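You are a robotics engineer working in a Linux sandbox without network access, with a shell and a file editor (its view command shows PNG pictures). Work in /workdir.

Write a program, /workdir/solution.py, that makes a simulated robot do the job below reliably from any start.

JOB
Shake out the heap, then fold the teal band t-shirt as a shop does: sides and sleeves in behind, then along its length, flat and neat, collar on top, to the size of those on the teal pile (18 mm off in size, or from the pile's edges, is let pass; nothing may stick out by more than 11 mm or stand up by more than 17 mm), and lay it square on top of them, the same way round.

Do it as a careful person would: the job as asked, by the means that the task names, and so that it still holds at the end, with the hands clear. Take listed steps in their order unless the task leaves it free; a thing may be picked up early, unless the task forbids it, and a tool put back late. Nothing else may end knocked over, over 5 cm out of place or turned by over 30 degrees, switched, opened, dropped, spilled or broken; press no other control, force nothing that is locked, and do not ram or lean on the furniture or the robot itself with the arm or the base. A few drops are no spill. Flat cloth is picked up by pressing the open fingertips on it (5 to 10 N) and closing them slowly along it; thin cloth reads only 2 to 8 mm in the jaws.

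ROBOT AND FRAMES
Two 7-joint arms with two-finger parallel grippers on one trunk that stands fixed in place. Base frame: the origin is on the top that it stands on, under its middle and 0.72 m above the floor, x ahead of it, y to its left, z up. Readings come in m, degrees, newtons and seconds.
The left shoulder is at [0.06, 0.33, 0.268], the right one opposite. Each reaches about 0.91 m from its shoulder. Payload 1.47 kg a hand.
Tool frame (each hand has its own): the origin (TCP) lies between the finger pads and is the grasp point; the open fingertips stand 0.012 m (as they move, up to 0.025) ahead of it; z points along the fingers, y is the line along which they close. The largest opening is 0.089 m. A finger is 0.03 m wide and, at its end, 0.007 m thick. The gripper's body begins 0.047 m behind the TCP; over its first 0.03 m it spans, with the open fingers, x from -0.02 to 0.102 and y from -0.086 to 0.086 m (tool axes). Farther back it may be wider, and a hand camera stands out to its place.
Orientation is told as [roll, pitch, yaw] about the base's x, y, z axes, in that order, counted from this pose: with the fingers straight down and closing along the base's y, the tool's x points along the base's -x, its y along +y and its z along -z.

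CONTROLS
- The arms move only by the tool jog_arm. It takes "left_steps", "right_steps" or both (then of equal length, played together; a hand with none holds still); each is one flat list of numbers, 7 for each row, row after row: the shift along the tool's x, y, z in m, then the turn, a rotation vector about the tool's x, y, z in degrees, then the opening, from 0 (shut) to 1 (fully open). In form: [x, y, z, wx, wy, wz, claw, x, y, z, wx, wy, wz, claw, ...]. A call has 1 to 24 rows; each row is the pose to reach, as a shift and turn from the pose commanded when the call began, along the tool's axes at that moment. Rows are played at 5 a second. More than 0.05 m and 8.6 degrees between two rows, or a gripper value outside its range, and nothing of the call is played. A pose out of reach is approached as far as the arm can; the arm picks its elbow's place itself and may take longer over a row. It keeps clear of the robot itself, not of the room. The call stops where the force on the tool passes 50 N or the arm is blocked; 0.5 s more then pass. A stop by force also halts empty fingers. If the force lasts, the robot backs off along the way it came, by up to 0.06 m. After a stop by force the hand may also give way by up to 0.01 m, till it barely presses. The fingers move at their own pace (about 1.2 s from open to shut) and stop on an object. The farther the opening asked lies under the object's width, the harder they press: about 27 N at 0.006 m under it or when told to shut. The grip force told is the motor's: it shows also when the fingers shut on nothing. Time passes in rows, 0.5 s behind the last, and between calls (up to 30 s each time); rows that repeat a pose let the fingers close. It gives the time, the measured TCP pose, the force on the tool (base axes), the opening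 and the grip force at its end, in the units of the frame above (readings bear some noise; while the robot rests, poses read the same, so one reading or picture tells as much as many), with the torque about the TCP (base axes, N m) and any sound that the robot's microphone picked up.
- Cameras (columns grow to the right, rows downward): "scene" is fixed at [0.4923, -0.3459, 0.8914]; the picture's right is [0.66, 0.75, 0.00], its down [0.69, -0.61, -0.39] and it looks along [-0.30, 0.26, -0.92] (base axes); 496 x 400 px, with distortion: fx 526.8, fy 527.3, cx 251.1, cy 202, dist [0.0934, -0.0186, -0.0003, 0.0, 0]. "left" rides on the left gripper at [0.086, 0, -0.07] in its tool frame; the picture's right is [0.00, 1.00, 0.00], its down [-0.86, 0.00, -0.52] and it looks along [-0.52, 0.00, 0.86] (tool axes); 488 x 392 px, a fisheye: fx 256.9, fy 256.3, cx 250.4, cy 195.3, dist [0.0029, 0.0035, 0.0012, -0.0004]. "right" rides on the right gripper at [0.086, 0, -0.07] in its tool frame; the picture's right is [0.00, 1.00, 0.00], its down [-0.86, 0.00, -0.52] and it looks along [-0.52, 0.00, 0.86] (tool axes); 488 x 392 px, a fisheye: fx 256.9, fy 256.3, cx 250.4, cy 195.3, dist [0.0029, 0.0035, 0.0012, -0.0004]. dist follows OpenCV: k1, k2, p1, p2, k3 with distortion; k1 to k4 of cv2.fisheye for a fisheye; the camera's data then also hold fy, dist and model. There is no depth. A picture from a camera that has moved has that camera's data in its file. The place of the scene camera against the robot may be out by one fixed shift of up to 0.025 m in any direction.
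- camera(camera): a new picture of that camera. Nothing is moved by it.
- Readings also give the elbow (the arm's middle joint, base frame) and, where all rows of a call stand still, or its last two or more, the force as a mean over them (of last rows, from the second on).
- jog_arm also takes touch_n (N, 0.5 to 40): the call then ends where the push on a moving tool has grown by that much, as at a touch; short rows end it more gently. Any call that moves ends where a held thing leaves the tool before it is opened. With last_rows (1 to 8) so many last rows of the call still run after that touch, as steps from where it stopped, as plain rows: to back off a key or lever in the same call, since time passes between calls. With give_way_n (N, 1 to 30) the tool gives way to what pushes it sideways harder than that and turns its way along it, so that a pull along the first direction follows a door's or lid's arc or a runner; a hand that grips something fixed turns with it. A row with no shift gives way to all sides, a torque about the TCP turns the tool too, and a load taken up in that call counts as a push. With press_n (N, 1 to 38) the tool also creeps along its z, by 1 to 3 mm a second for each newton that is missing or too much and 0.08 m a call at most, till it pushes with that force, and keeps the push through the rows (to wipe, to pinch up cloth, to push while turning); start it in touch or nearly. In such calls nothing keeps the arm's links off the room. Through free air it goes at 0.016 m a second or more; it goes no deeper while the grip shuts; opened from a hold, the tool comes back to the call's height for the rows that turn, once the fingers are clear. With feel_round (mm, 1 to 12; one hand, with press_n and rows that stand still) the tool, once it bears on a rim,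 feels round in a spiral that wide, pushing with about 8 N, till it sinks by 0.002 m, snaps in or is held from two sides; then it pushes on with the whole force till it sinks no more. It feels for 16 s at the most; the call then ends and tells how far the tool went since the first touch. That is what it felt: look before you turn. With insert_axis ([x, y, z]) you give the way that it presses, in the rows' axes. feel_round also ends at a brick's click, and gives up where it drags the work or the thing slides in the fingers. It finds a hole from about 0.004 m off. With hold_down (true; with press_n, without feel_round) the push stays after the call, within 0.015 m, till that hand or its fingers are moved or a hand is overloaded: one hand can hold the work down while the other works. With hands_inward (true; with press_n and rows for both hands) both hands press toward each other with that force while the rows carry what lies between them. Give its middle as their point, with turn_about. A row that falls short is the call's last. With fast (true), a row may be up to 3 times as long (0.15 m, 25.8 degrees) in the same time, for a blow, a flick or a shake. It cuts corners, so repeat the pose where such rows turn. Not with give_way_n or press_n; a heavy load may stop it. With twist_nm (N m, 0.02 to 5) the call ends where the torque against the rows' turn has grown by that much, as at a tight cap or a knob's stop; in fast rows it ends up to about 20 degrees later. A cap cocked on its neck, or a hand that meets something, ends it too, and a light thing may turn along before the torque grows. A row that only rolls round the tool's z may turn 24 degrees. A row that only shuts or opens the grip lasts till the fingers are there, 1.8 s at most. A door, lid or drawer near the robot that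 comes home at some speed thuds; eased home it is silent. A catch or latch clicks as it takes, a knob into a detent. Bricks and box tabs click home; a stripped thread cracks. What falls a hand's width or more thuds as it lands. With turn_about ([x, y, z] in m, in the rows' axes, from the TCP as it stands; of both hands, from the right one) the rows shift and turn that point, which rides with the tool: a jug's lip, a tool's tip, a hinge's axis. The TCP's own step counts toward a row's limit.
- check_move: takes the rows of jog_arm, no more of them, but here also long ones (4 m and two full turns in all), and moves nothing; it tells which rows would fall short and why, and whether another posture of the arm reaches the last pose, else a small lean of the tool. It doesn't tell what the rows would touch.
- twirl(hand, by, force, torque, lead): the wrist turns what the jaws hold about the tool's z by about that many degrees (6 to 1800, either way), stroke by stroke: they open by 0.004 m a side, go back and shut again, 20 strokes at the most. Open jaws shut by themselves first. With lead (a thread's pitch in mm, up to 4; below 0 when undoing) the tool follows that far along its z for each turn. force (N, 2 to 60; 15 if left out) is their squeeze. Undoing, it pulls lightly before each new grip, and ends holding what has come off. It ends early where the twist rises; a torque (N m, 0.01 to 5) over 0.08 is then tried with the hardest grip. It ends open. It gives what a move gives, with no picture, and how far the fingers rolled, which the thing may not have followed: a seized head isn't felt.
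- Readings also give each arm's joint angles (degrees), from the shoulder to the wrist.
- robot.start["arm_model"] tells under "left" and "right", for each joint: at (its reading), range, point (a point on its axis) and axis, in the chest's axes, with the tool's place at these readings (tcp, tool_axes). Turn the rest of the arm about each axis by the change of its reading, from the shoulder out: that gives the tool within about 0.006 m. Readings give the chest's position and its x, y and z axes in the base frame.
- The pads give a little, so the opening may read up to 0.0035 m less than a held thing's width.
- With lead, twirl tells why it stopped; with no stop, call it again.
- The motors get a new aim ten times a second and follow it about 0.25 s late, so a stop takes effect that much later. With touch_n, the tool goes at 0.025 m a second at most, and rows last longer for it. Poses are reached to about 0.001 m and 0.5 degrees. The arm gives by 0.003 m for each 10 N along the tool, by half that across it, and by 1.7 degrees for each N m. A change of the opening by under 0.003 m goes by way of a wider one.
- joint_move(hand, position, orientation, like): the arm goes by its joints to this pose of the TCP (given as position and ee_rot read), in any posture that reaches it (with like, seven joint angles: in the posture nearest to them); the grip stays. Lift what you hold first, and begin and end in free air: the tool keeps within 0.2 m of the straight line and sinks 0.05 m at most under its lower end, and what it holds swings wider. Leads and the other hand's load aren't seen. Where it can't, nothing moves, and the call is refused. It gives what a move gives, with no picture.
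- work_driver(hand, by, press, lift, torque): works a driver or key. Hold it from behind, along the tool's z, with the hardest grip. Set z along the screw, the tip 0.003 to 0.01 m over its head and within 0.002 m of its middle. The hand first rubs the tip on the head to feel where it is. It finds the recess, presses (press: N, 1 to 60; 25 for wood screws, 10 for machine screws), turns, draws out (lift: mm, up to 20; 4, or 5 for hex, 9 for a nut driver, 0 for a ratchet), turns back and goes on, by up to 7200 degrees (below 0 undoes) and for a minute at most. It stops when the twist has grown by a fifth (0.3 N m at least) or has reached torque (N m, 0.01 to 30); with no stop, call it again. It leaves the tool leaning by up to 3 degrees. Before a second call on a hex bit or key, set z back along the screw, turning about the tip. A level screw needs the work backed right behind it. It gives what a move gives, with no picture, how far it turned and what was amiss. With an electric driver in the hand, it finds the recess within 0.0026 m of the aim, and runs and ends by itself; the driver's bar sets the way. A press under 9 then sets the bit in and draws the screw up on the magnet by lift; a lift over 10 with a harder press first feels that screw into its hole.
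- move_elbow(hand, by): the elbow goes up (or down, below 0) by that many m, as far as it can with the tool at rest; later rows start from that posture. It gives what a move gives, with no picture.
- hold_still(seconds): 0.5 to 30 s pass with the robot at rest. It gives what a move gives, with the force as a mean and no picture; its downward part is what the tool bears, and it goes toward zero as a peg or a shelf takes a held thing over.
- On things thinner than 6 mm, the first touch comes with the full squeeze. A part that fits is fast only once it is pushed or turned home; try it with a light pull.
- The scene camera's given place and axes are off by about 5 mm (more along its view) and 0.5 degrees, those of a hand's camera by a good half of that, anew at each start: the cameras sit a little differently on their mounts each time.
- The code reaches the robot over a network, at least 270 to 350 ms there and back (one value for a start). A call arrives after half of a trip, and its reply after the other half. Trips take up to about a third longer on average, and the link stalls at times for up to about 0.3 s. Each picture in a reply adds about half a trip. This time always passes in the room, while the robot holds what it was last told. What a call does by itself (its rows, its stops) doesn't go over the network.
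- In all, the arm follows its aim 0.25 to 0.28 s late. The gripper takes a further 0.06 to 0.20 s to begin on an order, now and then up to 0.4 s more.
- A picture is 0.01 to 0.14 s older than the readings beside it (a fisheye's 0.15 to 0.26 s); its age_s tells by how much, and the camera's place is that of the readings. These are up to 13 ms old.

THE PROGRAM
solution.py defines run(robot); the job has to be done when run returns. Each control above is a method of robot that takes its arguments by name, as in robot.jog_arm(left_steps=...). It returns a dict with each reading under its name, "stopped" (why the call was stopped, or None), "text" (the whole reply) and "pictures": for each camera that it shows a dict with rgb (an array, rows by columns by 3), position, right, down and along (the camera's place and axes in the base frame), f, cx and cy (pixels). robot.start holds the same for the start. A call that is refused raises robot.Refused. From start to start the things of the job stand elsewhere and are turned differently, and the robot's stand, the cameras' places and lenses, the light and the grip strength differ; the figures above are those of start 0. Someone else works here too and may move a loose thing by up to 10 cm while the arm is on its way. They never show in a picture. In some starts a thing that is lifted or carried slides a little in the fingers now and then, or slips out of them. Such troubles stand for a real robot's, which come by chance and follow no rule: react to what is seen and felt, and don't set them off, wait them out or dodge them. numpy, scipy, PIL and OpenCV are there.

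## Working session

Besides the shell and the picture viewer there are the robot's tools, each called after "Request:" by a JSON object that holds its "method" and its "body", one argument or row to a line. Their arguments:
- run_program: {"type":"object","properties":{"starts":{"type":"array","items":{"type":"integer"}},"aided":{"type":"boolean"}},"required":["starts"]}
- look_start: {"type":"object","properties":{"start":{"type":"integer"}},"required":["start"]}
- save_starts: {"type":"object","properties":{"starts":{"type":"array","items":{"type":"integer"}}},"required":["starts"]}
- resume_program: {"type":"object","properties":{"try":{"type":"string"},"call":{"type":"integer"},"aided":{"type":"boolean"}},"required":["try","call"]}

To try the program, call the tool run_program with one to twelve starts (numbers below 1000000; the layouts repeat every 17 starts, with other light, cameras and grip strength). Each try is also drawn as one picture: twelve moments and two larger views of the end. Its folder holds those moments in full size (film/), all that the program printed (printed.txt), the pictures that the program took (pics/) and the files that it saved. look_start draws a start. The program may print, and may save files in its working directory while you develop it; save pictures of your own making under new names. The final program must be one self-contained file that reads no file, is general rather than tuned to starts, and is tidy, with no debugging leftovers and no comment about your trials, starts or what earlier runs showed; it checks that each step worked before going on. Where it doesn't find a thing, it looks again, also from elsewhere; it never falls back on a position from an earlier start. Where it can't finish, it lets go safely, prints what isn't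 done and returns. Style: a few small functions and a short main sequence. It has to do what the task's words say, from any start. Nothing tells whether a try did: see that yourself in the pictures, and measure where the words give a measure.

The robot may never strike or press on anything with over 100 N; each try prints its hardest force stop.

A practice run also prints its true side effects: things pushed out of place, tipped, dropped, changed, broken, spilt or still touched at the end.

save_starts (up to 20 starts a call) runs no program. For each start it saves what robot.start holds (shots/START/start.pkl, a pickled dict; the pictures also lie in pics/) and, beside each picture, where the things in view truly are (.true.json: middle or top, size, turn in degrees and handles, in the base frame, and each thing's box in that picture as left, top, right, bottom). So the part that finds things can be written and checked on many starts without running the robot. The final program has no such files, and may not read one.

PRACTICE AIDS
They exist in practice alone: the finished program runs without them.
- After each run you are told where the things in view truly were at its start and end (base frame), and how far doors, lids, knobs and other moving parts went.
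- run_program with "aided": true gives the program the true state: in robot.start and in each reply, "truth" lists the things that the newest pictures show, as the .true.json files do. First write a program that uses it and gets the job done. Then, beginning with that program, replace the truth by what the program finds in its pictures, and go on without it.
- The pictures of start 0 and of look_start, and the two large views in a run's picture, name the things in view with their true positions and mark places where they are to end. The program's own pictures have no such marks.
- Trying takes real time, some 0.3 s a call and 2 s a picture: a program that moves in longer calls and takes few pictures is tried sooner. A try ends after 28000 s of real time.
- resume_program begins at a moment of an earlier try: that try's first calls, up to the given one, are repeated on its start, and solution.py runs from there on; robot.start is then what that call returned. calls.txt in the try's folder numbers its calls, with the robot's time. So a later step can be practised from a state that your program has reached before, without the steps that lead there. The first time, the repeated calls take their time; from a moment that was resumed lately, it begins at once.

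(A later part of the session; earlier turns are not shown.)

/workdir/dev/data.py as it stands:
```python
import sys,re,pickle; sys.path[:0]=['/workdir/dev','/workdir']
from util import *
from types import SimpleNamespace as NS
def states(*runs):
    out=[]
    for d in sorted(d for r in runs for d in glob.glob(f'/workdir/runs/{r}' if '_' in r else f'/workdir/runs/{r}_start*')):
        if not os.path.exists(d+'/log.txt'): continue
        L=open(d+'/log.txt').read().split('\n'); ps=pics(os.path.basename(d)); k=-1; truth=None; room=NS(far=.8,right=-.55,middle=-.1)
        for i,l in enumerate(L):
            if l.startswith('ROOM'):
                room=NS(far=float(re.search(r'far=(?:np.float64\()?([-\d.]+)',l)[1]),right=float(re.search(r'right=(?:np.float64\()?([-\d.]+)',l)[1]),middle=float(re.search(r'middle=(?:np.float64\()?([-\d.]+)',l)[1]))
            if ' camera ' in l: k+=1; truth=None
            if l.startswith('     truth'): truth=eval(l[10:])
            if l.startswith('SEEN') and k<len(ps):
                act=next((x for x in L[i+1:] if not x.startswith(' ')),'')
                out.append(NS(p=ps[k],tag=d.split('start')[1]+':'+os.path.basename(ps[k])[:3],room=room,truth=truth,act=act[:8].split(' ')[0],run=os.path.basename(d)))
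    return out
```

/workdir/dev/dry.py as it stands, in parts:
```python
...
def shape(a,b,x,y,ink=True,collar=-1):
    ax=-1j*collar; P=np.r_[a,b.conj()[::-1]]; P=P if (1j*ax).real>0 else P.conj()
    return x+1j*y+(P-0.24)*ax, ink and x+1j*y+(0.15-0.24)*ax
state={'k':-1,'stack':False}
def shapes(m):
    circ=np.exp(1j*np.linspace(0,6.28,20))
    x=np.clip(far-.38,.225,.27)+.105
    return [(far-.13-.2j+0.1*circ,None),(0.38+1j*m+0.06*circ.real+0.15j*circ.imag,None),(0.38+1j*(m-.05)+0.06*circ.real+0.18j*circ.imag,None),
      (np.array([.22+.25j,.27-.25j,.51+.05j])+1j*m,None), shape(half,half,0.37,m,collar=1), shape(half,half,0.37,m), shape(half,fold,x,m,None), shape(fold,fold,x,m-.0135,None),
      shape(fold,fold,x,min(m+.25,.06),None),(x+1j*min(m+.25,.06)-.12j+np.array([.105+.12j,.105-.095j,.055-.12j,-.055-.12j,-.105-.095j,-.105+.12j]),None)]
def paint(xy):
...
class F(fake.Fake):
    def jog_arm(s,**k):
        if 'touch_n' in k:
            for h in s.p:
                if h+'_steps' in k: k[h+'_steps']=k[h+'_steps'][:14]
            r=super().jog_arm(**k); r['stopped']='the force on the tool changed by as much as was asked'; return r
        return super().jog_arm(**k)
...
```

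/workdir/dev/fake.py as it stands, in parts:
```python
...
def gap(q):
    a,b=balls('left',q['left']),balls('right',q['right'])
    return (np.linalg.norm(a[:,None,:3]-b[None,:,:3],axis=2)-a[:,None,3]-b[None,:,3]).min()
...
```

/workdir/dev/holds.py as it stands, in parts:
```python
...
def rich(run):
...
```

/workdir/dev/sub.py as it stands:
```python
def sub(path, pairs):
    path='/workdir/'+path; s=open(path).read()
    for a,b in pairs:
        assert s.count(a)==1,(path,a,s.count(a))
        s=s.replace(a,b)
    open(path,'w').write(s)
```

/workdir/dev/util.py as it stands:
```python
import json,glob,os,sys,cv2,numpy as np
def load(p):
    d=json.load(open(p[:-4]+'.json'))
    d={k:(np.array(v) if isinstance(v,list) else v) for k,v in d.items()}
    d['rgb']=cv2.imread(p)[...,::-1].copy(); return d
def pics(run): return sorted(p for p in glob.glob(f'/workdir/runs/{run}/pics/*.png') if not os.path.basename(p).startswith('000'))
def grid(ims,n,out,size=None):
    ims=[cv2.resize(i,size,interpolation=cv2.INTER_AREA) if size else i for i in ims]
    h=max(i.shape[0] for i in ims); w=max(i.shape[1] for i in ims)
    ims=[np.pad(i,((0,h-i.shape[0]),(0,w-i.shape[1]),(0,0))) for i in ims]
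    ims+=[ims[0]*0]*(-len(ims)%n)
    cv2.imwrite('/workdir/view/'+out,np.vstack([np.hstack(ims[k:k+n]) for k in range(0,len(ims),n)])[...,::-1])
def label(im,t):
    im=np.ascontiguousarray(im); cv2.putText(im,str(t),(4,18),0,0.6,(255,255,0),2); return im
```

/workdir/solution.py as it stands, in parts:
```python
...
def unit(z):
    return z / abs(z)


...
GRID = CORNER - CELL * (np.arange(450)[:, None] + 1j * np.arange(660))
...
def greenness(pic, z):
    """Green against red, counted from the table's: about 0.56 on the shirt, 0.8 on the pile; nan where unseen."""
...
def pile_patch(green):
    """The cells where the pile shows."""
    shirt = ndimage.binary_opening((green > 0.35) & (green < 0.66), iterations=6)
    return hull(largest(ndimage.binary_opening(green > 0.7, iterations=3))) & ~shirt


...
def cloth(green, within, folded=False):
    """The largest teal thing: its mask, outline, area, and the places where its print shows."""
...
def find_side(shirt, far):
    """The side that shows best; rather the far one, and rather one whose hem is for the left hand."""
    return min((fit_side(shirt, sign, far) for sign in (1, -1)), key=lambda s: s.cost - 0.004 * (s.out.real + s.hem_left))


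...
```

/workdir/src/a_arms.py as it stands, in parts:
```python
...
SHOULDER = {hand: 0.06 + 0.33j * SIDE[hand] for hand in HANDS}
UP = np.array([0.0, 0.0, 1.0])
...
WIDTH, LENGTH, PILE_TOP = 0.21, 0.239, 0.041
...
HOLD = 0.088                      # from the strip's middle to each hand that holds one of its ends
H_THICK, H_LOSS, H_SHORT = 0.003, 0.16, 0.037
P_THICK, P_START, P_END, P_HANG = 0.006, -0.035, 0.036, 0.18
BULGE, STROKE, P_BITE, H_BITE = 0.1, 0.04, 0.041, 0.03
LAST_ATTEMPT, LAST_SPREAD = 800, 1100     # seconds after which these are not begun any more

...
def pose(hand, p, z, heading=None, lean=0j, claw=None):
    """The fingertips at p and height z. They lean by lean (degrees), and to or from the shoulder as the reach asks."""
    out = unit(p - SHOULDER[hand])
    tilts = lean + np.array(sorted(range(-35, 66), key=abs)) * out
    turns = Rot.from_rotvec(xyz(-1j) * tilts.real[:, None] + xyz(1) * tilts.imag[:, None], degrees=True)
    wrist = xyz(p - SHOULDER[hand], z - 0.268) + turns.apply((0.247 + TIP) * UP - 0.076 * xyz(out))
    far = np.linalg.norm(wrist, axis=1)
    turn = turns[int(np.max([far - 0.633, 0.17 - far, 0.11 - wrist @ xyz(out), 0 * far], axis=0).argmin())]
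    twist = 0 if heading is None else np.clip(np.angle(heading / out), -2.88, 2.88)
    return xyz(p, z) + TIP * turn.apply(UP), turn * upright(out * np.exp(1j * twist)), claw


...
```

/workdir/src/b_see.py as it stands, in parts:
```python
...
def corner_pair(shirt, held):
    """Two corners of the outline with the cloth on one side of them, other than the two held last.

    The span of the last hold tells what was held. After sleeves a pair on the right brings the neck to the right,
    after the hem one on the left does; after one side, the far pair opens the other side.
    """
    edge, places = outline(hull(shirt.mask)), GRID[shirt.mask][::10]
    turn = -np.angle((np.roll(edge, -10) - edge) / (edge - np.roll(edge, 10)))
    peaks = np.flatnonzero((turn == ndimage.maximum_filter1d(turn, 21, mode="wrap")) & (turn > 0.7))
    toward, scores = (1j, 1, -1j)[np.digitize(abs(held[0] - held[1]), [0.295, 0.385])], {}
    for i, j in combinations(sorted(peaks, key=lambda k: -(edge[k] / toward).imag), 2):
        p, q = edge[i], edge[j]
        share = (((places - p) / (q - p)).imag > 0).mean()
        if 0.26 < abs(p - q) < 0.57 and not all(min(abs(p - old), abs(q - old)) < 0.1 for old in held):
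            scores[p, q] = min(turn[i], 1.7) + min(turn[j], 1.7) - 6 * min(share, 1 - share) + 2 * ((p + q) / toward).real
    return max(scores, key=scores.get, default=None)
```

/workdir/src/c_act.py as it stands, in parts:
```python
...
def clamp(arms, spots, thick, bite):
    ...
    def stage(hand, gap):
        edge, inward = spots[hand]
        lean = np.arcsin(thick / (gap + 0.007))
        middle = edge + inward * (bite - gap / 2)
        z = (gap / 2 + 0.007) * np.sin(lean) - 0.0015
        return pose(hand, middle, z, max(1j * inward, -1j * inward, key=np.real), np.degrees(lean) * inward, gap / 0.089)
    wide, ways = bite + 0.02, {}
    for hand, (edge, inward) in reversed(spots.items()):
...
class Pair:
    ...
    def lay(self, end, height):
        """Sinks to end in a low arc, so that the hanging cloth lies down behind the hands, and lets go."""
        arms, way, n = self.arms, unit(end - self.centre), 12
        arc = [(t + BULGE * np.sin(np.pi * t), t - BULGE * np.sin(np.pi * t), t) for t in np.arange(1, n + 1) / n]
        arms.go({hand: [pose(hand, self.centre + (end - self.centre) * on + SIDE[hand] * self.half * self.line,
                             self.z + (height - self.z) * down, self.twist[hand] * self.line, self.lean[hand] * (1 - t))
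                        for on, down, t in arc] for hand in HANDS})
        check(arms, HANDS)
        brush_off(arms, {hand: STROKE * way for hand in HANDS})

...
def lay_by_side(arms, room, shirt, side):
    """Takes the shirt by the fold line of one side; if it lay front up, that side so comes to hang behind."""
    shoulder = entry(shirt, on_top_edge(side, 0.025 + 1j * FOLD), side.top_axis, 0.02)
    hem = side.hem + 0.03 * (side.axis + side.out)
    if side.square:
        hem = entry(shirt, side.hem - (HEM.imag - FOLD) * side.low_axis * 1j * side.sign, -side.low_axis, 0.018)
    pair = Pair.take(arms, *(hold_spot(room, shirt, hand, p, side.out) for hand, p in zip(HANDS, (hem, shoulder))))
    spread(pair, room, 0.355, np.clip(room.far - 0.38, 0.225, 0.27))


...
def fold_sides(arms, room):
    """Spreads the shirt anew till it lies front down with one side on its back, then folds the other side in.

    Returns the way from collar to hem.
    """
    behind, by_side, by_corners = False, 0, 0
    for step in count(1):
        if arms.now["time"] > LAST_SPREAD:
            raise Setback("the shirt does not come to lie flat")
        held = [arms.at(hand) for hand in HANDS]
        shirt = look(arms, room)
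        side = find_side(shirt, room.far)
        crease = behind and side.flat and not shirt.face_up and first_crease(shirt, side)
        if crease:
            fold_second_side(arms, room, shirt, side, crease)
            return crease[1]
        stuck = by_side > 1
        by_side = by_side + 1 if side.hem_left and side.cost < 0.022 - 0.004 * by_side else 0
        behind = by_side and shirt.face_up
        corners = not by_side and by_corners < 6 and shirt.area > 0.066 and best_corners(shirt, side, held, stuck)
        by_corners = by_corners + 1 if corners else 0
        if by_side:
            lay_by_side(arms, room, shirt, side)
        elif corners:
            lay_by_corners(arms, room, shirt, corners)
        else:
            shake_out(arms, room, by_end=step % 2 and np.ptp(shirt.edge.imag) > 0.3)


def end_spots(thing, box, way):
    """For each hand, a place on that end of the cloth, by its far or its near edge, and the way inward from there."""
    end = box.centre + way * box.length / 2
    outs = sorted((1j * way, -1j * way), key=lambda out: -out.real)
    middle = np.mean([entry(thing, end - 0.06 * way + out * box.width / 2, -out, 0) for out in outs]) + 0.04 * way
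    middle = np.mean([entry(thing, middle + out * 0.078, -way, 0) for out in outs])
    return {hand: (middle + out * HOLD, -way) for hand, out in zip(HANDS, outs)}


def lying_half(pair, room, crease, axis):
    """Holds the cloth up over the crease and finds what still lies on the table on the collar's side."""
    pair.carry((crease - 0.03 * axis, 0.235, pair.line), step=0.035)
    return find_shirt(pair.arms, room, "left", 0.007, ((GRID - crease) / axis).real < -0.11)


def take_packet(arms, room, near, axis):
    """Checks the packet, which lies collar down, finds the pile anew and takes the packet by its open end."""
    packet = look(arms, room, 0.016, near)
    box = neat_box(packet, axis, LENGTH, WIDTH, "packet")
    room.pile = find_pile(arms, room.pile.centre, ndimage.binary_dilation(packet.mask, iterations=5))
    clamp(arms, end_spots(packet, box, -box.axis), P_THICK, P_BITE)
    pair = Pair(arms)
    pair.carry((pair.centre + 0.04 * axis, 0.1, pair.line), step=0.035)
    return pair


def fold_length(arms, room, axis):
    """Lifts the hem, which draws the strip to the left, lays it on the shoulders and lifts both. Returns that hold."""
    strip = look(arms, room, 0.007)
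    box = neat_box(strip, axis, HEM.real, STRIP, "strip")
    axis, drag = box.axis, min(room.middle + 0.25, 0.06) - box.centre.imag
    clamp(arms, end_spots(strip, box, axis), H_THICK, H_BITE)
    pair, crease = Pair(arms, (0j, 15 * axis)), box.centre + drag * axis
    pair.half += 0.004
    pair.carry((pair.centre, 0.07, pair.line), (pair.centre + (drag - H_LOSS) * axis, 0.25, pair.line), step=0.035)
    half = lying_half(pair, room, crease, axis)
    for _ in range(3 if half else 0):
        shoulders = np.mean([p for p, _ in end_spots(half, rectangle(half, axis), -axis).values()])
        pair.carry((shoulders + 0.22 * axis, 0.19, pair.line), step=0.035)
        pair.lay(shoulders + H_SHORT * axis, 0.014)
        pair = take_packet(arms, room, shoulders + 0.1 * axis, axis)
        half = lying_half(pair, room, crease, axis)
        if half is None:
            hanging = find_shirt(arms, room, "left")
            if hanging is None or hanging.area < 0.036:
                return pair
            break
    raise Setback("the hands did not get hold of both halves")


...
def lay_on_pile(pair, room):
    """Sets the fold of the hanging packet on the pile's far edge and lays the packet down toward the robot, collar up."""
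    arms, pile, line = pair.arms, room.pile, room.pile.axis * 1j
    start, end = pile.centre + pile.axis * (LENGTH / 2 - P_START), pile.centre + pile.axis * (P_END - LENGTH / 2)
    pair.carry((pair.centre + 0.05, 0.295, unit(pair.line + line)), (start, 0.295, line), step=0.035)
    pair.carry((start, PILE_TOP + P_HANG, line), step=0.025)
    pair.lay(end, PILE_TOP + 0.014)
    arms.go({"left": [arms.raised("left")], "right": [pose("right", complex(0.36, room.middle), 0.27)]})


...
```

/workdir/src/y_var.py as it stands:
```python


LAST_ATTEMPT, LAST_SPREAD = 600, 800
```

```bash
cd /workdir; export OMP_NUM_THREADS=1 OPENBLAS_NUM_THREADS=1; sed -n 1,25p dev/m2.py; cat > dev/x5.py <<'E'
import sys,re,pickle; sys.path[:0]=['/workdir/dev','/workdir']
from holds import *
import solution as S
from multiprocessing import Pool
def one(run):
    out=[]
    for st in rich(run):
        if getattr(st,'held',None) is None or not st.truth: continue
        g=S.greenness(load(st.p),0.004); table=(S.GRID.real<st.room.far+0.03)&(S.GRID.imag>st.room.right-0.03)
        sh=S.cloth(g,table&~S.ndimage.binary_dilation(S.pile_patch(g),iterations=6))
        if sh is None or sh.area<0.066: continue
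        side=S.find_side(sh,st.room.far); e=sh.edge; x0=e.real.min(); x1=e.real.max()
        oc=[complex(*p[:2]) for p in st.truth['own_corners']]; ax=S.unit((oc[0]+oc[1])/2-complex(*st.truth['neck'][:2]))
        w=lambda a,b:np.ptp(e.imag[(e.real>a)&(e.real<b)]) if ((e.real>a)&(e.real<b)).any() else 0
        out.append((st.tag,round(side.cost,4),round(sh.area,3),round(abs(st.held[0]-st.held[1]),3),round(w(x0,x0+.08),2),round(w(x0+.16,x0+.2),2),round(w(x0+.24,x1+1),2),round(x1-x0,2),round(np.angle(ax,deg=True)),round(abs(side.hem-side.neck),3),st.act))
    return out
if __name__=='__main__':
    runs=[os.path.basename(d) for r in ('022','023','024','032','034') for d in sorted(glob.glob(f'/workdir/runs/{r}_start*')) if os.path.exists(d+'/log.txt')]
    with Pool(os.cpu_count()) as p: R=[x for o in p.map(one,runs) for x in o]
    pickle.dump(R,open('/tmp/x5.pkl','wb'))
    for r in sorted((r for r in R if r[1]>0.024),key=lambda r:abs(r[8])): print(*r)
E
nproc; timeout 400 python dev/x5.py
```

```text
import sys; sys.path[:0]=['/workdir/dev','/workdir']
from util import *
import solution as S
from types import SimpleNamespace as NS
S.say=lambda *a:None
def px(z): c=(S.CORNER-z)/S.CELL; return (int(round(c.imag)),int(round(c.real)))
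def analyse(p,room=NS(far=0.8,right=-0.55),tag='',truth=None):
    pic=load(p); im=(255*(S.from_above(pic,0.004)/255.)**0.7).astype('u1')
    shirt=S.find_shirt(NS(picture=lambda h:pic),room,'right')
    if shirt:
        side=S.find_side(shirt,room.far); f=(lambda p:p) if side.sign>0 else np.conj
        if side.cost<0.03:
            cv2.polylines(im,[np.array([px(side.neck+side.top_axis*p) for p in f(S.TOP_EDGE)])],0,(255,0,0),1)
            cv2.polylines(im,[np.array([px(side.hem+side.low_axis*p) for p in f(S.HEM_CORNER-S.HEM)])],0,(255,0,0),1)
        cr=S.first_crease(shirt,side)
        for c in S.best_corners(shirt,side,[0.25+.2j,0.9-.3j],False) or (): cv2.circle(im,px(c),5,(255,0,255),2)
    if truth:
        cv2.circle(im,px(complex(*truth['neck'][:2])),4,(255,255,255),-1)
        for k,c in enumerate(truth['own_corners']): cv2.circle(im,px(complex(*c[:2])),4,(0,0,255) if k<2 else (255,255,0),-1)
    im=im[60:420,155:585].copy()
    if shirt:
        cv2.putText(im,'c%.1f a%.0f %s %s %s'%(side.cost*1e3,shirt.area*1e3,'UP' if shirt.face_up else '','CR' if cr else '','flat' if side.flat else ''),(5,350),0,0.8,(255,255,255),2)
    return label(im,tag)
1
77:065 0.0357 0.123 0.48 0.52 0.35 0.35 0.33 1 0.46 CORNERS
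107:135 0.0364 0.132 0.487 0.55 0.35 0.35 0.35 -1 0.502 CORNERS
108:084 0.0349 0.131 0.491 0.54 0.36 0.37 0.37 -1 0.513 CORNERS
59:067 0.0342 0.132 0.486 0.55 0.36 0.36 0.36 -2 0.509 CORNERS
70:084 0.0372 0.126 0.49 0.52 0.34 0.35 0.35 2 0.491 CORNERS
110:296 0.0375 0.132 0.483 0.53 0.35 0.35 0.37 -2 0.4 CORNERS
52:050 0.0361 0.127 0.492 0.54 0.35 0.35 0.34 -3 0.488 CORNERS
52:067 0.0362 0.125 0.31 0.52 0.35 0.35 0.35 -3 0.42 CORNERS
59:083 0.0348 0.13 0.312 0.52 0.34 0.35 0.37 -3 0.505 CORNERS
59:114 0.0376 0.13 0.327 0.52 0.35 0.36 0.38 -3 0.505 CORNERS
59:144 0.0356 0.131 0.335 0.52 0.34 0.36 0.38 -3 0.509 CORNERS
99:065 0.036 0.13 0.482 0.55 0.35 0.35 0.35 -3 0.503 CORNERS
35:051 0.0354 0.136 0.488 0.56 0.36 0.36 0.35 -4 0.407 CORNERS
55:119 0.0353 0.134 0.342 0.53 0.35 0.35 0.37 -4 0.507 CORNERS
92:106 0.0371 0.125 0.326 0.5 0.34 0.34 0.39 4 0.477 CORNERS
94:153 0.0346 0.128 0.489 0.53 0.35 0.35 0.34 -4 0.486 CORNERS
111:064 0.0353 0.13 0.489 0.54 0.35 0.35 0.35 -4 0.503 CORNERS
52:099 0.036 0.124 0.307 0.51 0.35 0.35 0.36 -5 0.424 CORNERS
55:103 0.0352 0.135 0.488 0.54 0.35 0.36 0.37 -5 0.516 CORNERS
99:199 0.0365 0.128 0.445 0.5 0.35 0.36 0.4 -5 0.5 ENDSHAKE
102:221 0.0347 0.128 0.469 0.51 0.34 0.34 0.36 -5 0.434 CORNERS
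51:135 0.0346 0.128 0.304 0.48 0.35 0.35 0.37 -6 0.388 CORNERS
52:130 0.0349 0.124 0.317 0.5 0.35 0.35 0.36 -6 0.427 CORNERS
56:050 0.0356 0.127 0.486 0.54 0.35 0.36 0.34 -6 0.498 CORNERS
73:134 0.035 0.133 0.496 0.54 0.36 0.35 0.36 6 0.496 CORNERS
92:085 0.0374 0.126 0.493 0.53 0.35 0.35 0.36 6 0.483 CORNERS
94:115 0.0343 0.131 0.477 0.54 0.35 0.36 0.35 -6 0.511 CORNERS
106:284 0.0348 0.133 0.491 0.53 0.34 0.34 0.37 -6 0.487 CORNERS
51:105 0.0343 0.133 0.464 0.51 0.35 0.36 0.39 -7 0.394 CORNERS
62:103 0.0373 0.13 0.482 0.54 0.36 0.36 0.35 -7 0.383 CORNERS
78:065 0.0342 0.135 0.492 0.55 0.35 0.36 0.36 -7 0.521 CORNERS
95:105 0.0363 0.12 0.484 0.51 0.34 0.35 0.33 -7 0.476 CORNERS
99:086 0.0356 0.127 0.309 0.51 0.35 0.35 0.37 -7 0.428 CORNERS
90:162 0.0379 0.124 0.477 0.54 0.35 0.35 0.35 8 0.467 CORNERS
111:283 0.028 0.14 0.452 0.53 0.35 0.35 0.39 8 0.429 CORNERS
114:320 0.0359 0.136 0.466 0.5 0.36 0.36 0.39 -8 0.39 CORNERS
56:068 0.0342 0.125 0.293 0.51 0.35 0.36 0.37 -10 0.456 CORNERS
95:064 0.0354 0.127 0.477 0.53 0.35 0.36 0.35 -10 0.503 CORNERS
99:163 0.0317 0.133 0.427 0.46 0.35 0.35 0.39 -10 0.491 CORNERS
110:133 0.0333 0.131 0.418 0.45 0.34 0.35 0.38 -10 0.474 CORNERS
56:100 0.0329 0.127 0.298 0.5 0.36 0.36 0.37 -11 0.458 CORNERS
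62:119 0.0358 0.124 0.303 0.52 0.35 0.36 0.35 -11 0.391 CORNERS
49:052 0.035 0.132 0.487 0.55 0.36 0.36 0.35 -12 0.516 CORNERS
75:153 0.0355 0.12 0.43 0.47 0.35 0.35 0.37 12 0.442 CORNERS
56:131 0.033 0.124 0.298 0.49 0.35 0.36 0.38 -13 0.431 CORNERS
96:085 0.031 0.128 0.398 0.42 0.35 0.36 0.37 -13 0.435 CORNERS
85:155 0.0339 0.126 0.415 0.46 0.33 0.34 0.37 -14 0.468 CORNERS
86:085 0.0272 0.138 0.376 0.4 0.31 0.34 0.42 17 0.49 CORNERS
114:285 0.0355 0.125 0.349 0.43 0.35 0.36 0.38 -17 0.393 CORNERS
87:161 0.0284 0.123 0.362 0.38 0.33 0.33 0.41 19 0.484 CORNERS
79:106 0.03 0.131 0.346 0.46 0.36 0.36 0.37 -20 0.465 CORNERS
86:124 0.0349 0.128 0.451 0.53 0.35 0.35 0.35 20 0.452 CORNERS
63:119 0.0315 0.126 0.352 0.39 0.38 0.37 0.39 21 0.447 CORNERS
90:124 0.0333 0.13 0.274 0.32 0.34 0.32 0.48 21 0.489 CORNERS
87:197 0.0304 0.106 0.337 0.37 0.32 0.33 0.35 22 0.422 CORNERS
118:309 0.0386 0.102 0.404 0.44 0.27 0.26 0.38 -26 0.448 CORNERS
79:065 0.0483 0.07 0.422 0.47 0.21 0.03 0.25 -30 0.385 CORNERS
84:190 0.035 0.102 0.276 0.29 0.29 0.34 0.36 -31 0.435 CORNERS
82:065 0.0376 0.087 0.459 0.52 0.32 0.14 0.3 48 0.465 CORNERS
84:208 0.0271 0.108 0.337 0.39 0.41 0.37 0.38 -49 0.384 CORNERS
114:064 0.0441 0.071 0.485 0.53 0.24 0.08 0.28 -61 0.467 CORNERS
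87:179 0.0333 0.111 0.387 0.42 0.39 0.38 0.36 69 0.459 CORNERS
35:095 0.0341 0.092 0.405 0.46 0.37 0.17 0.32 72 0.341 CORNERS
84:172 0.0478 0.109 0.455 0.5 0.43 0.39 0.28 -74 0.469 CORNERS
47:052 0.0367 0.079 0.487 0.54 0.3 0.11 0.29 75 0.497 CORNERS
69:064 0.0405 0.079 0.483 0.55 0.31 0.11 0.29 75 0.505 CORNERS
48:051 0.0388 0.086 0.487 0.54 0.28 0.09 0.27 76 0.489 CORNERS
74:064 0.0454 0.087 0.459 0.5 0.34 0.13 0.29 76 0.414 CORNERS
90:105 0.04 0.113 0.486 0.51 0.45 0.4 0.29 76 0.334 CORNERS
111:248 0.0433 0.083 0.484 0.54 0.27 0.08 0.27 -77 0.502 CORNERS
114:233 0.0455 0.103 0.492 0.53 0.44 0.23 0.29 -77 0.5 CORNERS
36:052 0.0437 0.093 0.452 0.51 0.36 0.13 0.29 78 0.42 CORNERS
61:169 0.0399 0.103 0.493 0.53 0.44 0.22 0.3 79 0.497 CORNERS
86:064 0.0546 0.071 0.473 0.55 0.26 0.02 0.25 79 0.259 CORNERS
110:199 0.0489 0.084 0.454 0.5 0.39 0.03 0.25 -79 0.505 ENDSHAKE
73:064 0.0439 0.076 0.485 0.55 0.29 0.11 0.25 80 0.452 ENDSHAKE
106:249 0.0427 0.077 0.419 0.47 0.31 0.11 0.28 -81 0.335 CORNERS
110:261 0.0427 0.066 0.459 0.5 0.21 0.04 0.26 -81 0.472 CORNERS
92:064 0.0393 0.075 0.491 0.55 0.3 0.15 0.29 82 0.489 CORNERS
36:084 0.0428 0.11 0.495 0.53 0.46 0.42 0.32 83 0.364 CORNERS
36:113 0.0414 0.114 0.481 0.51 0.47 0.43 0.33 83 0.341 CORNERS
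39:051 0.0427 0.073 0.479 0.53 0.22 0.05 0.26 -85 0.47 CORNERS
67:051 0.0421 0.069 0.497 0.53 0.21 0.04 0.26 -85 0.461 CORNERS
53:050 0.0429 0.087 0.449 0.48 0.33 0.12 0.28 86 0.4 CORNERS
84:116 0.0353 0.083 0.493 0.53 0.31 0.04 0.26 -86 0.45 CORNERS
84:065 0.0397 0.086 0.5 0.53 0.36 0.13 0.25 -87 0.47 ENDSHAKE
89:064 0.041 0.076 0.472 0.53 0.25 0.07 0.27 -88 0.47 CORNERS
63:090 0.0483 0.069 0.489 0.52 0.22 0 0.24 -90 0.454 CORNERS
75:115 0.0338 0.079 0.49 0.54 0.25 0.12 0.29 90 0.482 CORNERS
63:146 0.0307 0.124 0.313 0.42 0.4 0.41 0.37 91 0.408 CORNERS
85:086 0.0421 0.075 0.389 0.48 0.23 0.13 0.31 94 0.393 SHAKE
108:063 0.0318 0.099 0.48 0.53 0.35 0.22 0.27 94 0.396 CORNERS
59:051 0.0289 0.096 0.485 0.51 0.36 0.2 0.26 96 0.38 CORNERS
38:063 0.0315 0.103 0.498 0.53 0.37 0.19 0.31 -98 0.479 TURN
61:136 0.0437 0.096 0.161 0.47 0.48 0.17 0.26 98 0.338 ENDSHAKE
75:171 0.0275 0.125 0.3 0.34 0.35 0.38 0.45 -98 0.417 CORNERS
95:124 0.0322 0.126 0.316 0.32 0.36 0.4 0.51 98 0.424 CORNERS
99:106 0.0291 0.136 0.333 0.35 0.38 0.42 0.51 98 0.435 CORNERS
99:181 0.038 0.131 0.364 0.39 0.39 0.42 0.45 98 0.491 CORNERS
111:084 0.0277 0.132 0.339 0.39 0.4 0.42 0.45 98 0.438 CORNERS
53:115 0.0442 0.098 0.158 0.46 0.49 0.21 0.26 100 0.356 CORNERS
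77:086 0.026 0.145 0.344 0.35 0.4 0.43 0.48 -101 0.457 CORNERS
90:064 0.0401 0.087 0.465 0.51 0.37 0.08 0.27 101 0.465 CORNERS
68:133 0.028 0.084 0.323 0.4 0.25 0.17 0.38 -103 0.395 CORNERS
94:134 0.0297 0.148 0.354 0.36 0.39 0.41 0.51 103 0.446 CORNERS
95:085 0.0332 0.125 0.324 0.35 0.37 0.38 0.51 103 0.411 CORNERS
57:066 0.025 0.158 0.384 0.42 0.48 0.59 0.42 104 0.537 CORNERS
102:186 0.0452 0.074 0.175 0.46 0.39 0 0.24 -104 0.364 CORNERS
114:337 0.0307 0.123 0.337 0.36 0.35 0.38 0.41 104 0.424 SHAKE
116:134 0.0276 0.086 0.332 0.42 0.26 0.17 0.38 104 0.412 CORNERS
63:104 0.025 0.133 0.43 0.44 0.44 0.39 0.36 -105 0.453 CORNERS
94:171 0.0293 0.14 0.331 0.35 0.38 0.4 0.51 105 0.419 CORNERS
110:244 0.0505 0.075 0.402 0.47 0.37 0.05 0.26 -106 0.348 CORNERS
75:134 0.0254 0.154 0.401 0.42 0.43 0.45 0.45 107 0.456 CORNERS
45:099 0.0343 0.081 0.335 0.4 0.29 0.19 0.4 111 0.321 CORNERS
79:086 0.0274 0.12 0.281 0.32 0.34 0.37 0.39 -111 0.434 CORNERS
68:152 0.0259 0.078 0.47 0.5 0.34 0 0.23 -112 0.373 CORNERS
110:279 0.0246 0.107 0.405 0.4 0.31 0.28 0.41 -131 0.424 CORNERS
67:092 0.0245 0.114 0.371 0.41 0.35 0.32 0.36 156 0.415 CORNERS
67:067 0.0309 0.115 0.328 0.38 0.34 0.32 0.36 157 0.41 CORNERS
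67:077 0.0308 0.115 0.328 0.38 0.34 0.32 0.36 157 0.41 CORNERS
114:302 0.0328 0.134 0.341 0.36 0.35 0.47 0.36 -170 0.481 CORNERS
99:126 0.0296 0.137 0.285 0.31 0.31 0.39 0.47 -174 0.501 CORNERS
47:068 0.0285 0.147 0.329 0.35 0.33 0.42 0.44 176 0.478 SIDE
84:135 0.0352 0.116 0.293 0.32 0.29 0.38 0.39 -177 0.473 CORNERS
111:266 0.0247 0.145 0.321 0.33 0.33 0.43 0.45 177 0.493 CORNERS
114:251 0.0399 0.117 0.264 0.29 0.3 0.4 0.38 -177 0.447 CORNERS
35:108 0.0307 0.147 0.303 0.35 0.34 0.4 0.43 -179 0.482 SIDE
63:159 0.0365 0.116 0.303 0.32 0.33 0.41 0.39 179 0.492 CORNERS
69:085 0.0311 0.144 0.294 0.34 0.32 0.46 0.43 180 0.525 CORNERS
```

```bash
cd /workdir; export OMP_NUM_THREADS=1 OPENBLAS_NUM_THREADS=1; cp -r src dev/src_v034; sed -n 1,55p dev/fake.py; python - <<'E'
import sys; sys.path.insert(0,'/workdir/dev')
from sub import sub
sub('src/a_arms.py',[("0.17 - far","0.174 - far")])
sub('src/b_see.py',[('''    toward, scores = (1j, 1, -1j)[np.digitize(abs(held[0] - held[1]), [0.295, 0.385])], {}
''','''    x, y = shirt.edge.real - shirt.edge.real.min(), shirt.edge.imag
    by_sleeves = shirt.area > 0.12 and np.ptp(y[x < 0.08]) > np.ptp(y[x > 0.16]) + 0.04
    toward, scores = -1j if by_sleeves else (1j, 1, -1j)[np.digitize(abs(held[0] - held[1]), [0.295, 0.385])], {}
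''')])
sub('src/c_act.py',[('''        lean = np.arcsin(thick / (gap + 0.007))
        middle = edge + inward * (bite - gap / 2)
        z = (gap / 2 + 0.007) * np.sin(lean) - 0.0015
        return pose(hand, middle, z, max(1j * inward, -1j * inward, key=np.real), np.degrees(lean) * inward, gap / 0.089)
''','''        across = max(1j * inward, -1j * inward, key=np.real)
        cramped = np.clip(250 * (0.27 - abs(edge - SHOULDER[hand])), 0, 12)     # then the wrist gives way sideways
        lean = np.degrees(np.arcsin(thick / (gap + 0.007))) * inward - cramped * across
        at, rot, claw = pose(hand, edge + inward * (bite - gap / 2), -0.0015, across, lean, gap / 0.089)
        return at + UP * (abs(rot.as_matrix()[2, :2]) @ [0.01, gap / 2 + 0.007]), rot, claw
'''),
("np.clip(room.far - 0.38, 0.225, 0.27)","np.clip(room.far - 0.32, 0.225, 0.27)"),
("min(room.middle + 0.25, 0.06)","min(room.middle + 0.25, 0.11)"),
("hanging.area < 0.036","hanging.area < 0.03"),
("by_corners < 6","by_corners < 8")])
sub('dev/dry.py',[("far-.38","far-.32"),("shape(fold,fold,x,min(m+.25,.06),None),(x+1j*min(m+.25,.06)","shape(fold,fold,x,min(m+.25,.11),None),(x+1j*min(m+.25,.11)"),
("        for h in s.p:\n            if abs(s.q[h][6])>165","        if os.environ.get('ALLGAP') and state['k']>=7 and hasattr(s,'q'): print('   gap',s.n,fake.gap(s.q).round(3),s.p['left'].round(3),s.p['right'].round(3),s.q['right'].round())\n        for h in s.p:\n            if abs(s.q[h][6])>165")])
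E
sh dev/build.sh; for k in 16 11; do ALLGAP=1 timeout 250 python dev/dry.py $k 2>&1 | cut -c1-160 | uniq -f2; done
```

```text
"""A kinematic stand-in for the robot, to catch programming errors before a real try."""
import sys,pickle,numpy as np
sys.path.insert(0,'/workdir/dev')
from scipy.spatial.transform import Rotation as Rot
import kin
D=Rot.from_matrix(np.diag([-1.,1,-1]))
class Refused(Exception): pass
class Fake:
    Refused=Refused
    def __init__(s,start,pic_fn=None,ik=True):
        s.start=pickle.load(open(f'/workdir/shots/{start}/start.pkl','rb')); s.r=dict(s.start); s.pic_fn=pic_fn; s.ik=ik; s.n=0; s.worst={}
        s.p={h:np.array(s.r[h+'_position']) for h in('left','right')}; s.R={h:Rot.from_euler('xyz',s.r[h+'_ee_rot'],degrees=True)*D for h in s.p}
        s.q={h:np.array(s.r[h+'_joint angles']) for h in s.p}; s.c={h:1 for h in s.p}
    def out(s,**k):
        for h in s.p:
            s.r[h+'_position']=s.p[h].round(4).tolist(); s.r[h+'_ee_rot']=(s.R[h]*D.inv()).as_euler('xyz',degrees=True).tolist()
            s.r[h+'_joint angles']=s.q[h].tolist(); s.r[h+'_grip_width']=max(0.0035,s.c[h]*0.089); s.r[h+'_grasp_force']=27 if s.c[h]==0 else 0
        return dict(s.r,**{'pictures':{},**k})
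    def jog_arm(s,left_steps=None,right_steps=None,fast=False,**o):
        s.n+=1; rows={h:np.reshape(v,(-1,7)) for h,v in (('left',left_steps),('right',right_steps)) if v is not None}
        assert len({len(v) for v in rows.values()})==1
        n=len(next(iter(rows.values()))); assert 1<=n<=24
        p0=dict(s.p);R0=dict(s.R);k=3 if fast else 1
        for i in range(n):
            for h,v in rows.items():
                p=p0[h]+R0[h].apply(v[i,:3]);R=R0[h]*Rot.from_rotvec(v[i,3:6],degrees=True)
                assert np.linalg.norm(p-s.p[h])<=0.05*k and np.degrees((R*s.R[h].inv()).magnitude())<=8.6*k and 0<=v[i,6]<=1,(h,i)
                s.p[h],s.R[h],s.c[h]=p,R,v[i,6]
                if s.ik and (i%2==0 or i==n-1):
                    s.q[h],e,er=kin.ik(h,p,R,s.q[h])
                    if e>0.004 or er>2: print('  !! IK call',s.n,'row',i,h,p.round(3),round(e,3),round(er,1),s.q[h].round())
            if s.ik and (i%2==0 or i==n-1):
                d=gap(s.q)
                if d<0.045 and d<s.worst.get(s.n,1)-0.01: s.worst[s.n]=d; print('  !! arms close call',s.n,'row',i,round(d,3),s.p['left'].round(2),s.p['right'].round(2))
        s.r['time']+=0.85+0.2*n
        return s.out()
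    def joint_move(s,hand,position,orientation,like=None):
        s.p[hand]=np.array(position);s.R[hand]=Rot.from_euler('xyz',orientation,degrees=True)*D
        s.q[hand],e,er=kin.ik(hand,s.p[hand],s.R[hand],np.array(like,float))
        if e>0.004: print('  !! IK swing',hand,e)
        return s.out()
    def hold_still(s,seconds): return s.out()
    def camera(s,camera):
        pic=dict(s.start['pictures'][camera])
        if camera!='scene':
            R=s.R[camera]; pic.update(position=s.p[camera]+R.apply([.086,0,-.07]),right=R.apply([0,1,0]),down=R.apply([-.8557,0,-.5175]),along=R.apply([-.5175,0,.8557]))
            if s.pic_fn: pic['rgb']=s.pic_fn(pic)
        return s.out(pictures={camera:pic},truth=[{'name':'band','own_corners':[[.31,-.25,0],[.53,-.25,0],[.53,.01,0],[.31,.01,0]],'neck':0,'lies_open':0.9,'top_z':0}])
def balls(h,q):
    p,R,pts,_=kin.fk(h,q)
    seg=lambda a,b,r,n:[(*(a+(b-a)*t),r) for t in np.linspace(0,1,n)]
    return np.array(seg(pts[0]*[1,1,0],pts[0],.06,4)+seg(pts[0],pts[3],.06,5)+seg(pts[3],pts[5],.055,6)+seg(pts[5],pts[6],.05,2)+seg(pts[6],p-R[:,2]*.06,.05,3)+[(*p,.025)])
def gap(q):
    a,b=balls('left',q['left']),balls('right',q['right'])
    return (np.linalg.norm(a[:,None,:3]-b[None,:,:3],axis=2)-a[:,None,3]-b[None,:,3]).min()
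SHAKE call 2 t 3
CORNERS call 30 t 66
CORNERS call 41 t 89
SIDE call 52 t 113
FOLD call 63 t 135
   gap 69 0.501 [0.295 0.33  0.424] [ 0.364 -0.263  0.504] [ 13. -34.   0. 105.   0.  95.   0.]
STRIP beyond 0.0044 fill 1.002 call 69 t 147
   gap 69 0.29 [0.295 0.33  0.424] [ 0.243 -0.031  0.165] [ 59. -16.   1. 144.  -2.  55.  60.]
   gap 69 0.058 [ 0.419 -0.031  0.165] [ 0.243 -0.031  0.165] [ 59. -16.   1. 144.  -2.  55.  60.]
   gap 70 0.052 [0.419 0.019 0.025] [0.243 0.019 0.025] [ 61.  11.   2. 143.  -4.  29.  66.]
   gap 71 0.046 [0.419 0.002 0.025] [0.243 0.002 0.025] [ 62.  11.   1. 140.  -7.  36.  69.]
   gap 72 0.074 [0.423 0.099 0.274] [0.239 0.093 0.274] [ 59. -13.   5. 128.  10.  53.  59.]
   gap 73 0.083 [0.423 0.019 0.259] [0.239 0.012 0.259] [ 58. -27.   1. 142.  10.  53.  53.]
   gap 74 0.08 [0.427 0.045 0.214] [0.243 0.039 0.214] [ 59. -19.   2. 143.  12.  44.  53.]
   gap 75 0.074 [ 0.427 -0.138  0.038] [ 0.243 -0.138  0.038] [ 48. -15.  -2. 170.  -1.  24.  47.]
   gap 76 0.102 [ 0.447 -0.178  0.098] [ 0.223 -0.178  0.098] [ 46. -34.   2. 169.  -6.  52.  52.]
   gap 77 0.093 [ 0.447 -0.182  0.294] [ 0.223 -0.182  0.294] [ 47. -53.  -3. 147.  -2.  86.  45.]
   gap 77 0.417 [0.295 0.33  0.424] [ 0.223 -0.182  0.294] [ 47. -53.  -3. 147.  -2.  86.  45.]
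   gap 77 0.345 [0.295 0.33  0.424] [ 0.308 -0.099  0.354] [ 43. -39.   0. 134.   0.  71.  -0.]
   gap 78 0.345 [0.295 0.33  0.424] [ 0.308 -0.099  0.354] [ 43. -39.   0. 134.   0.  71.   0.]
PACKET beyond 0.0000 fill 0.991 call 78 t 166
   gap 79 0.245 [0.286 0.222 0.424] [ 0.308 -0.099  0.354] [ 43. -39.   0. 134.   0.  71.   0.]
   gap 79 0.294 [0.286 0.222 0.424] [ 0.246 -0.117  0.167] [ 48. -32.  -6. 157.   7.  58.  40.]
   gap 79 0.053 [ 0.419 -0.117  0.166] [ 0.246 -0.117  0.167] [ 48. -32.  -6. 157.   7.  58.  40.]
   gap 80 0.053 [ 0.419 -0.167  0.026] [ 0.246 -0.167  0.027] [ 50. -13. -14. 171.  12.  26.  25.]
   gap 81 0.053 [ 0.419 -0.148  0.026] [ 0.246 -0.148  0.027] [ 65. -14. -29. 173.  41.  20.  -2.]
   gap 82 0.065 [ 0.419 -0.1    0.125] [ 0.243 -0.1    0.125] [ 47. -26.   5. 160.   3.  46.  48.]
   gap 83 0.053 [0.419 0.019 0.26 ] [0.243 0.019 0.26 ] [ 50. -16.  11. 128.   3.  68.  58.]
   gap 84 0.076 [0.491 0.251 0.32 ] [0.445 0.081 0.32 ] [ 48.  17.  -1.  80.   0.  83. -30.]
   gap 85 0.076 [0.491 0.251 0.246] [0.445 0.081 0.246] [ 48.  18.  -1.  92.   0.  71. -30.]
   gap 86 0.078 [0.264 0.313 0.079] [0.215 0.143 0.08 ] [ 65.  17.   8. 121.  -3.  41.  -2.]
   gap 87 0.118 [0.231 0.342 0.139] [0.171 0.134 0.14 ] [ 61.   8.  12. 123.  10.  50.  -9.]
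   gap 88 0.459 [0.226 0.344 0.294] [ 0.36  -0.201  0.295] [ 34. -30.  -8. 134.  -4.  76.   4.]
   gap 89 0.338 [0.286 0.222 0.344] [ 0.36  -0.201  0.295] [ 34. -30.  -8. 134.  -4.  76.   4.]
PAT call 89 t 193
   gap 90 0.366 [0.397 0.256 0.121] [ 0.36  -0.201  0.295] [ 34. -30.  -8. 134.  -4.  76.   4.]
   gap 91 0.236 [0.361 0.124 0.121] [ 0.36  -0.201  0.295] [ 34. -30.  -8. 134.  -4.  76.   4.]
   gap 92 0.299 [0.219 0.163 0.121] [ 0.36  -0.201  0.295] [ 34. -30.  -8. 134.  -4.  76.   4.]
   gap 93 0.391 [0.302 0.281 0.344] [ 0.36  -0.201  0.295] [ 34. -30.  -8. 134.  -4.  76.   4.]
   gap 94 0.284 [0.272 0.161 0.344] [ 0.36  -0.201  0.295] [ 34. -30.  -8. 134.  -4.  76.   4.]
STACK beyond 0.0003 fill 1.013 call 94 t 213
DONE call 94 t 213
time 212.89999999999998
SHAKE call 2 t 3
CORNERS call 30 t 67
CORNERS call 41 t 90
SIDE call 52 t 114
FOLD call 63 t 136
   gap 69 0.419 [0.295 0.33  0.424] [ 0.365 -0.175  0.504] [ 27. -29.   0. 102.   0.  93.  -0.]
STRIP beyond 0.0036 fill 1.002 call 69 t 148
   gap 69 0.216 [0.295 0.33  0.424] [0.248 0.056 0.165] [ 64.  -1.   0. 129.  -2.  55.  66.]
   gap 69 0.05 [0.424 0.056 0.165] [0.248 0.056 0.165] [ 64.  -1.   0. 129.  -2.  55.  66.]
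  !! arms close call 70 row 4 0.043 [0.42 0.11 0.03] [0.25 0.11 0.03]
   gap 70 0.043 [0.424 0.106 0.025] [0.248 0.106 0.025] [ 66.  22.   1. 125.  -3.  36.  69.]
  !! arms close call 71 row 0 0.043 [0.42 0.11 0.02] [0.25 0.11 0.02]
   gap 71 0.038 [0.424 0.09  0.025] [0.248 0.09  0.025] [ 67.  23.  -0. 122.  -5.  43.  71.]
   gap 72 0.059 [0.428 0.161 0.274] [0.244 0.154 0.274] [ 58.  -2.   9. 116.   8.  52.  63.]
   gap 73 0.077 [0.428 0.08  0.259] [0.244 0.074 0.259] [ 57. -16.   5. 132.  11.  51.  56.]
   gap 74 0.074 [0.431 0.107 0.214] [0.247 0.101 0.214] [ 58.  -8.   7. 132.  11.  42.  57.]
   gap 75 0.071 [ 0.431 -0.076  0.038] [ 0.247 -0.076  0.038] [ 51.  -5.   3. 160.   1.  25.  53.]
   gap 76 0.097 [ 0.451 -0.116  0.098] [ 0.227 -0.116  0.098] [ 51. -21.   5. 160.  -5.  49.  59.]
   gap 77 0.09 [ 0.451 -0.119  0.294] [ 0.227 -0.119  0.294] [ 52. -42.  -0. 142.  -0.  81.  52.]
   gap 77 0.355 [0.295 0.33  0.424] [ 0.227 -0.119  0.294] [ 52. -42.  -0. 142.  -0.  81.  52.]
   gap 77 0.288 [0.295 0.33  0.424] [ 0.315 -0.04   0.354] [ 49. -29.   0. 128.   0.  67.  -0.]
PACKET beyond 0.0000 fill 0.991 call 78 t 167
   gap 79 0.261 [0.283 0.301 0.424] [ 0.315 -0.04   0.354] [ 49. -29.   0. 128.   0.  67.  -0.]
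   gap 79 0.309 [0.283 0.301 0.424] [ 0.248 -0.057  0.166] [ 56. -26.  -2. 153.   3.  48.  52.]
   gap 79 0.065 [ 0.424 -0.057  0.166] [ 0.248 -0.057  0.166] [ 56. -26.  -2. 153.   3.  48.  52.]
   gap 80 0.07 [ 0.424 -0.107  0.026] [ 0.248 -0.107  0.026] [ 57.  -8.  -8. 168.   9.  16.  41.]
   gap 81 0.074 [ 0.424 -0.088  0.026] [ 0.248 -0.088  0.026] [ 73.  -5. -16. 166.  70.   9. -11.]
   gap 82 0.061 [ 0.424 -0.04   0.125] [ 0.248 -0.04   0.125] [ 53. -15.   4. 151.   2.  44.  56.]
  !! arms close call 83 row 5 0.043 [0.42 0.08 0.26] [0.25 0.08 0.26]
   gap 83 0.043 [0.424 0.08  0.26 ] [0.248 0.08  0.26 ] [ 56.  -5.   9. 117.   1.  68.  65.]
   gap 84 0.076 [0.489 0.338 0.32 ] [0.441 0.169 0.32 ] [ 51.  35.   3.  53.  -2.  92. -20.]
   gap 85 0.076 [0.489 0.338 0.246] [0.441 0.169 0.246] [ 50.  32.   3.  70.  -2.  78. -20.]
   gap 86 0.069 [0.263 0.405 0.079] [0.212 0.235 0.08 ] [68. 32.  8. 99. -5. 50.  4.]
  !! arms close call 87 row 2 0.044 [0.22 0.42 0.09] [0.17 0.25 0.09]
   gap 87 0.049 [0.23  0.435 0.139] [0.168 0.226 0.14 ] [ 64.  24.  14. 102.   4.  55.  -0.]
   gap 88 0.432 [0.224 0.435 0.295] [ 0.36  -0.113  0.295] [ 42. -21.  -5. 127.  -2.  74.   2.]
   gap 89 0.323 [0.283 0.301 0.344] [ 0.36  -0.113  0.295] [ 42. -21.  -5. 127.  -2.  74.   2.]
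PAT call 89 t 193
   gap 90 0.366 [0.395 0.344 0.121] [ 0.36  -0.113  0.295] [ 42. -21.  -5. 127.  -2.  74.   2.]
   gap 91 0.237 [0.358 0.214 0.121] [ 0.36  -0.113  0.295] [ 42. -21.  -5. 127.  -2.  74.   2.]
   gap 92 0.284 [0.219 0.253 0.12 ] [ 0.36  -0.113  0.295] [ 42. -21.  -5. 127.  -2.  74.   2.]
   gap 93 0.376 [0.3   0.359 0.344] [ 0.36  -0.113  0.295] [ 42. -21.  -5. 127.  -2.  74.   2.]
   gap 94 0.273 [0.266 0.242 0.344] [ 0.36  -0.113  0.295] [ 42. -21.  -5. 127.  -2.  74.   2.]
STACK beyond 0.0001 fill 1.014 call 94 t 214
DONE call 94 t 214
time 213.50000000000006
```

```bash
cd /workdir; export OMP_NUM_THREADS=1 OPENBLAS_NUM_THREADS=1; python - <<'E'
import sys; sys.path.insert(0,'/workdir/dev')
from sub import sub
sub('src/a_arms.py',[('''H_THICK, H_LOSS, H_SHORT = 0.003, 0.16, 0.037
P_THICK, P_START, P_END, P_HANG = 0.006, -0.035, 0.036, 0.18
BULGE, STROKE, P_BITE, H_BITE = 0.1, 0.04, 0.041, 0.03
''','''LIFT_PULL = 0.16                  # how far lifting the hem alone draws the strip along
''')])
sub('src/b_see.py',[('''    The span of the last hold tells what was held. After sleeves a pair on the right brings the neck to the right,
    after the hem one on the left does; after one side, the far pair opens the other side.
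''','''    The span of the last hold tells what was held. After the sleeves a pair on the right brings the neck to the right,
    after the hem one on the left does; after one side, the far pair opens the other side.
''')])
sub('src/c_act.py',[("min(room.middle + 0.25, 0.11)","min(room.middle + 0.25, 0.1)"),
("        arc = [(t + BULGE * np.sin(np.pi * t), t - BULGE * np.sin(np.pi * t), t) for t","        arc = [(t + 0.1 * np.sin(np.pi * t), t - 0.1 * np.sin(np.pi * t), t) for t"),
("STROKE * way","0.04 * way"),
("P_THICK, P_BITE)","thick=0.006, bite=0.041)"),
("H_THICK, H_BITE)","thick=0.003, bite=0.03)"),
("H_LOSS","LIFT_PULL"),("H_SHORT","0.037"),
("(LENGTH / 2 - P_START), pile.centre + pile.axis * (P_END - LENGTH / 2)","(LENGTH / 2 + 0.035), pile.centre - pile.axis * (LENGTH / 2 - 0.036)"),
("PILE_TOP + P_HANG","PILE_TOP + 0.18")])
E
printf '\n\nLAST_ATTEMPT, LAST_SPREAD = 150, 295\n' > src/y_var.py
sh dev/build.sh; for k in 0 4 14; do timeout 250 python dev/dry.py $k 2>&1 | cut -c1-160 | tail -7; done; python -m pyflakes solution.py 2>&1 | head
```

```text
  !! arms close call 70 row 4 0.044 [0.42 0.1  0.03] [0.24 0.1  0.03]
  !! arms close call 71 row 0 0.044 [0.42 0.1  0.02] [0.24 0.1  0.02]
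PACKET beyond 0.0000 fill 0.992 call 78 t 166
PAT call 89 t 193
STACK beyond 0.0005 fill 1.008 call 94 t 213
DONE call 94 t 213
time 212.70000000000002
STRIP beyond 0.0042 fill 0.998 call 69 t 147
  !! arms close call 71 row 8 0.044 [0.46 0.   0.02] [0.29 0.   0.02]
PACKET beyond 0.0000 fill 0.993 call 78 t 166
PAT call 89 t 195
STACK beyond 0.0003 fill 1.013 call 94 t 215
DONE call 94 t 215
time 214.50000000000003
  !! arms close call 71 row 0 0.041 [0.46 0.12 0.02] [0.29 0.12 0.02]
PACKET beyond 0.0000 fill 0.993 call 78 t 168
  !! arms close call 83 row 4 0.039 [0.46 0.07 0.26] [0.29 0.07 0.26]
PAT call 89 t 196
STACK beyond 0.0004 fill 1.012 call 94 t 216
DONE call 94 t 216
time 215.70000000000005
python3.13: No module named pyflakes
```

```bash
cd /workdir; export OMP_NUM_THREADS=1 OPENBLAS_NUM_THREADS=1; python - <<'E'
import sys; sys.path.insert(0,'/workdir/dev')
from sub import sub
sub('src/c_act.py',[("""        half = lying_half(pair, room, crease, axis)
        if half is None:""","""        half = lying_half(pair, room, crease - 0.025 * axis, axis)
        if half is None:""")])
E
sh dev/build.sh; for k in 14 16; do timeout 250 python dev/dry.py $k 2>&1 | cut -c1-160 | tail -6; done
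```

```text
PACKET beyond 0.0000 fill 0.993 call 78 t 168
  !! arms close call 83 row 4 0.043 [0.46 0.05 0.26] [0.29 0.05 0.26]
PAT call 89 t 197
STACK beyond 0.0004 fill 1.012 call 94 t 216
DONE call 94 t 216
time 216.10000000000002
STRIP beyond 0.0044 fill 1.002 call 69 t 147
PACKET beyond 0.0000 fill 0.991 call 78 t 166
PAT call 89 t 193
STACK beyond 0.0003 fill 1.013 call 94 t 213
DONE call 94 t 213
time 212.89999999999998
```

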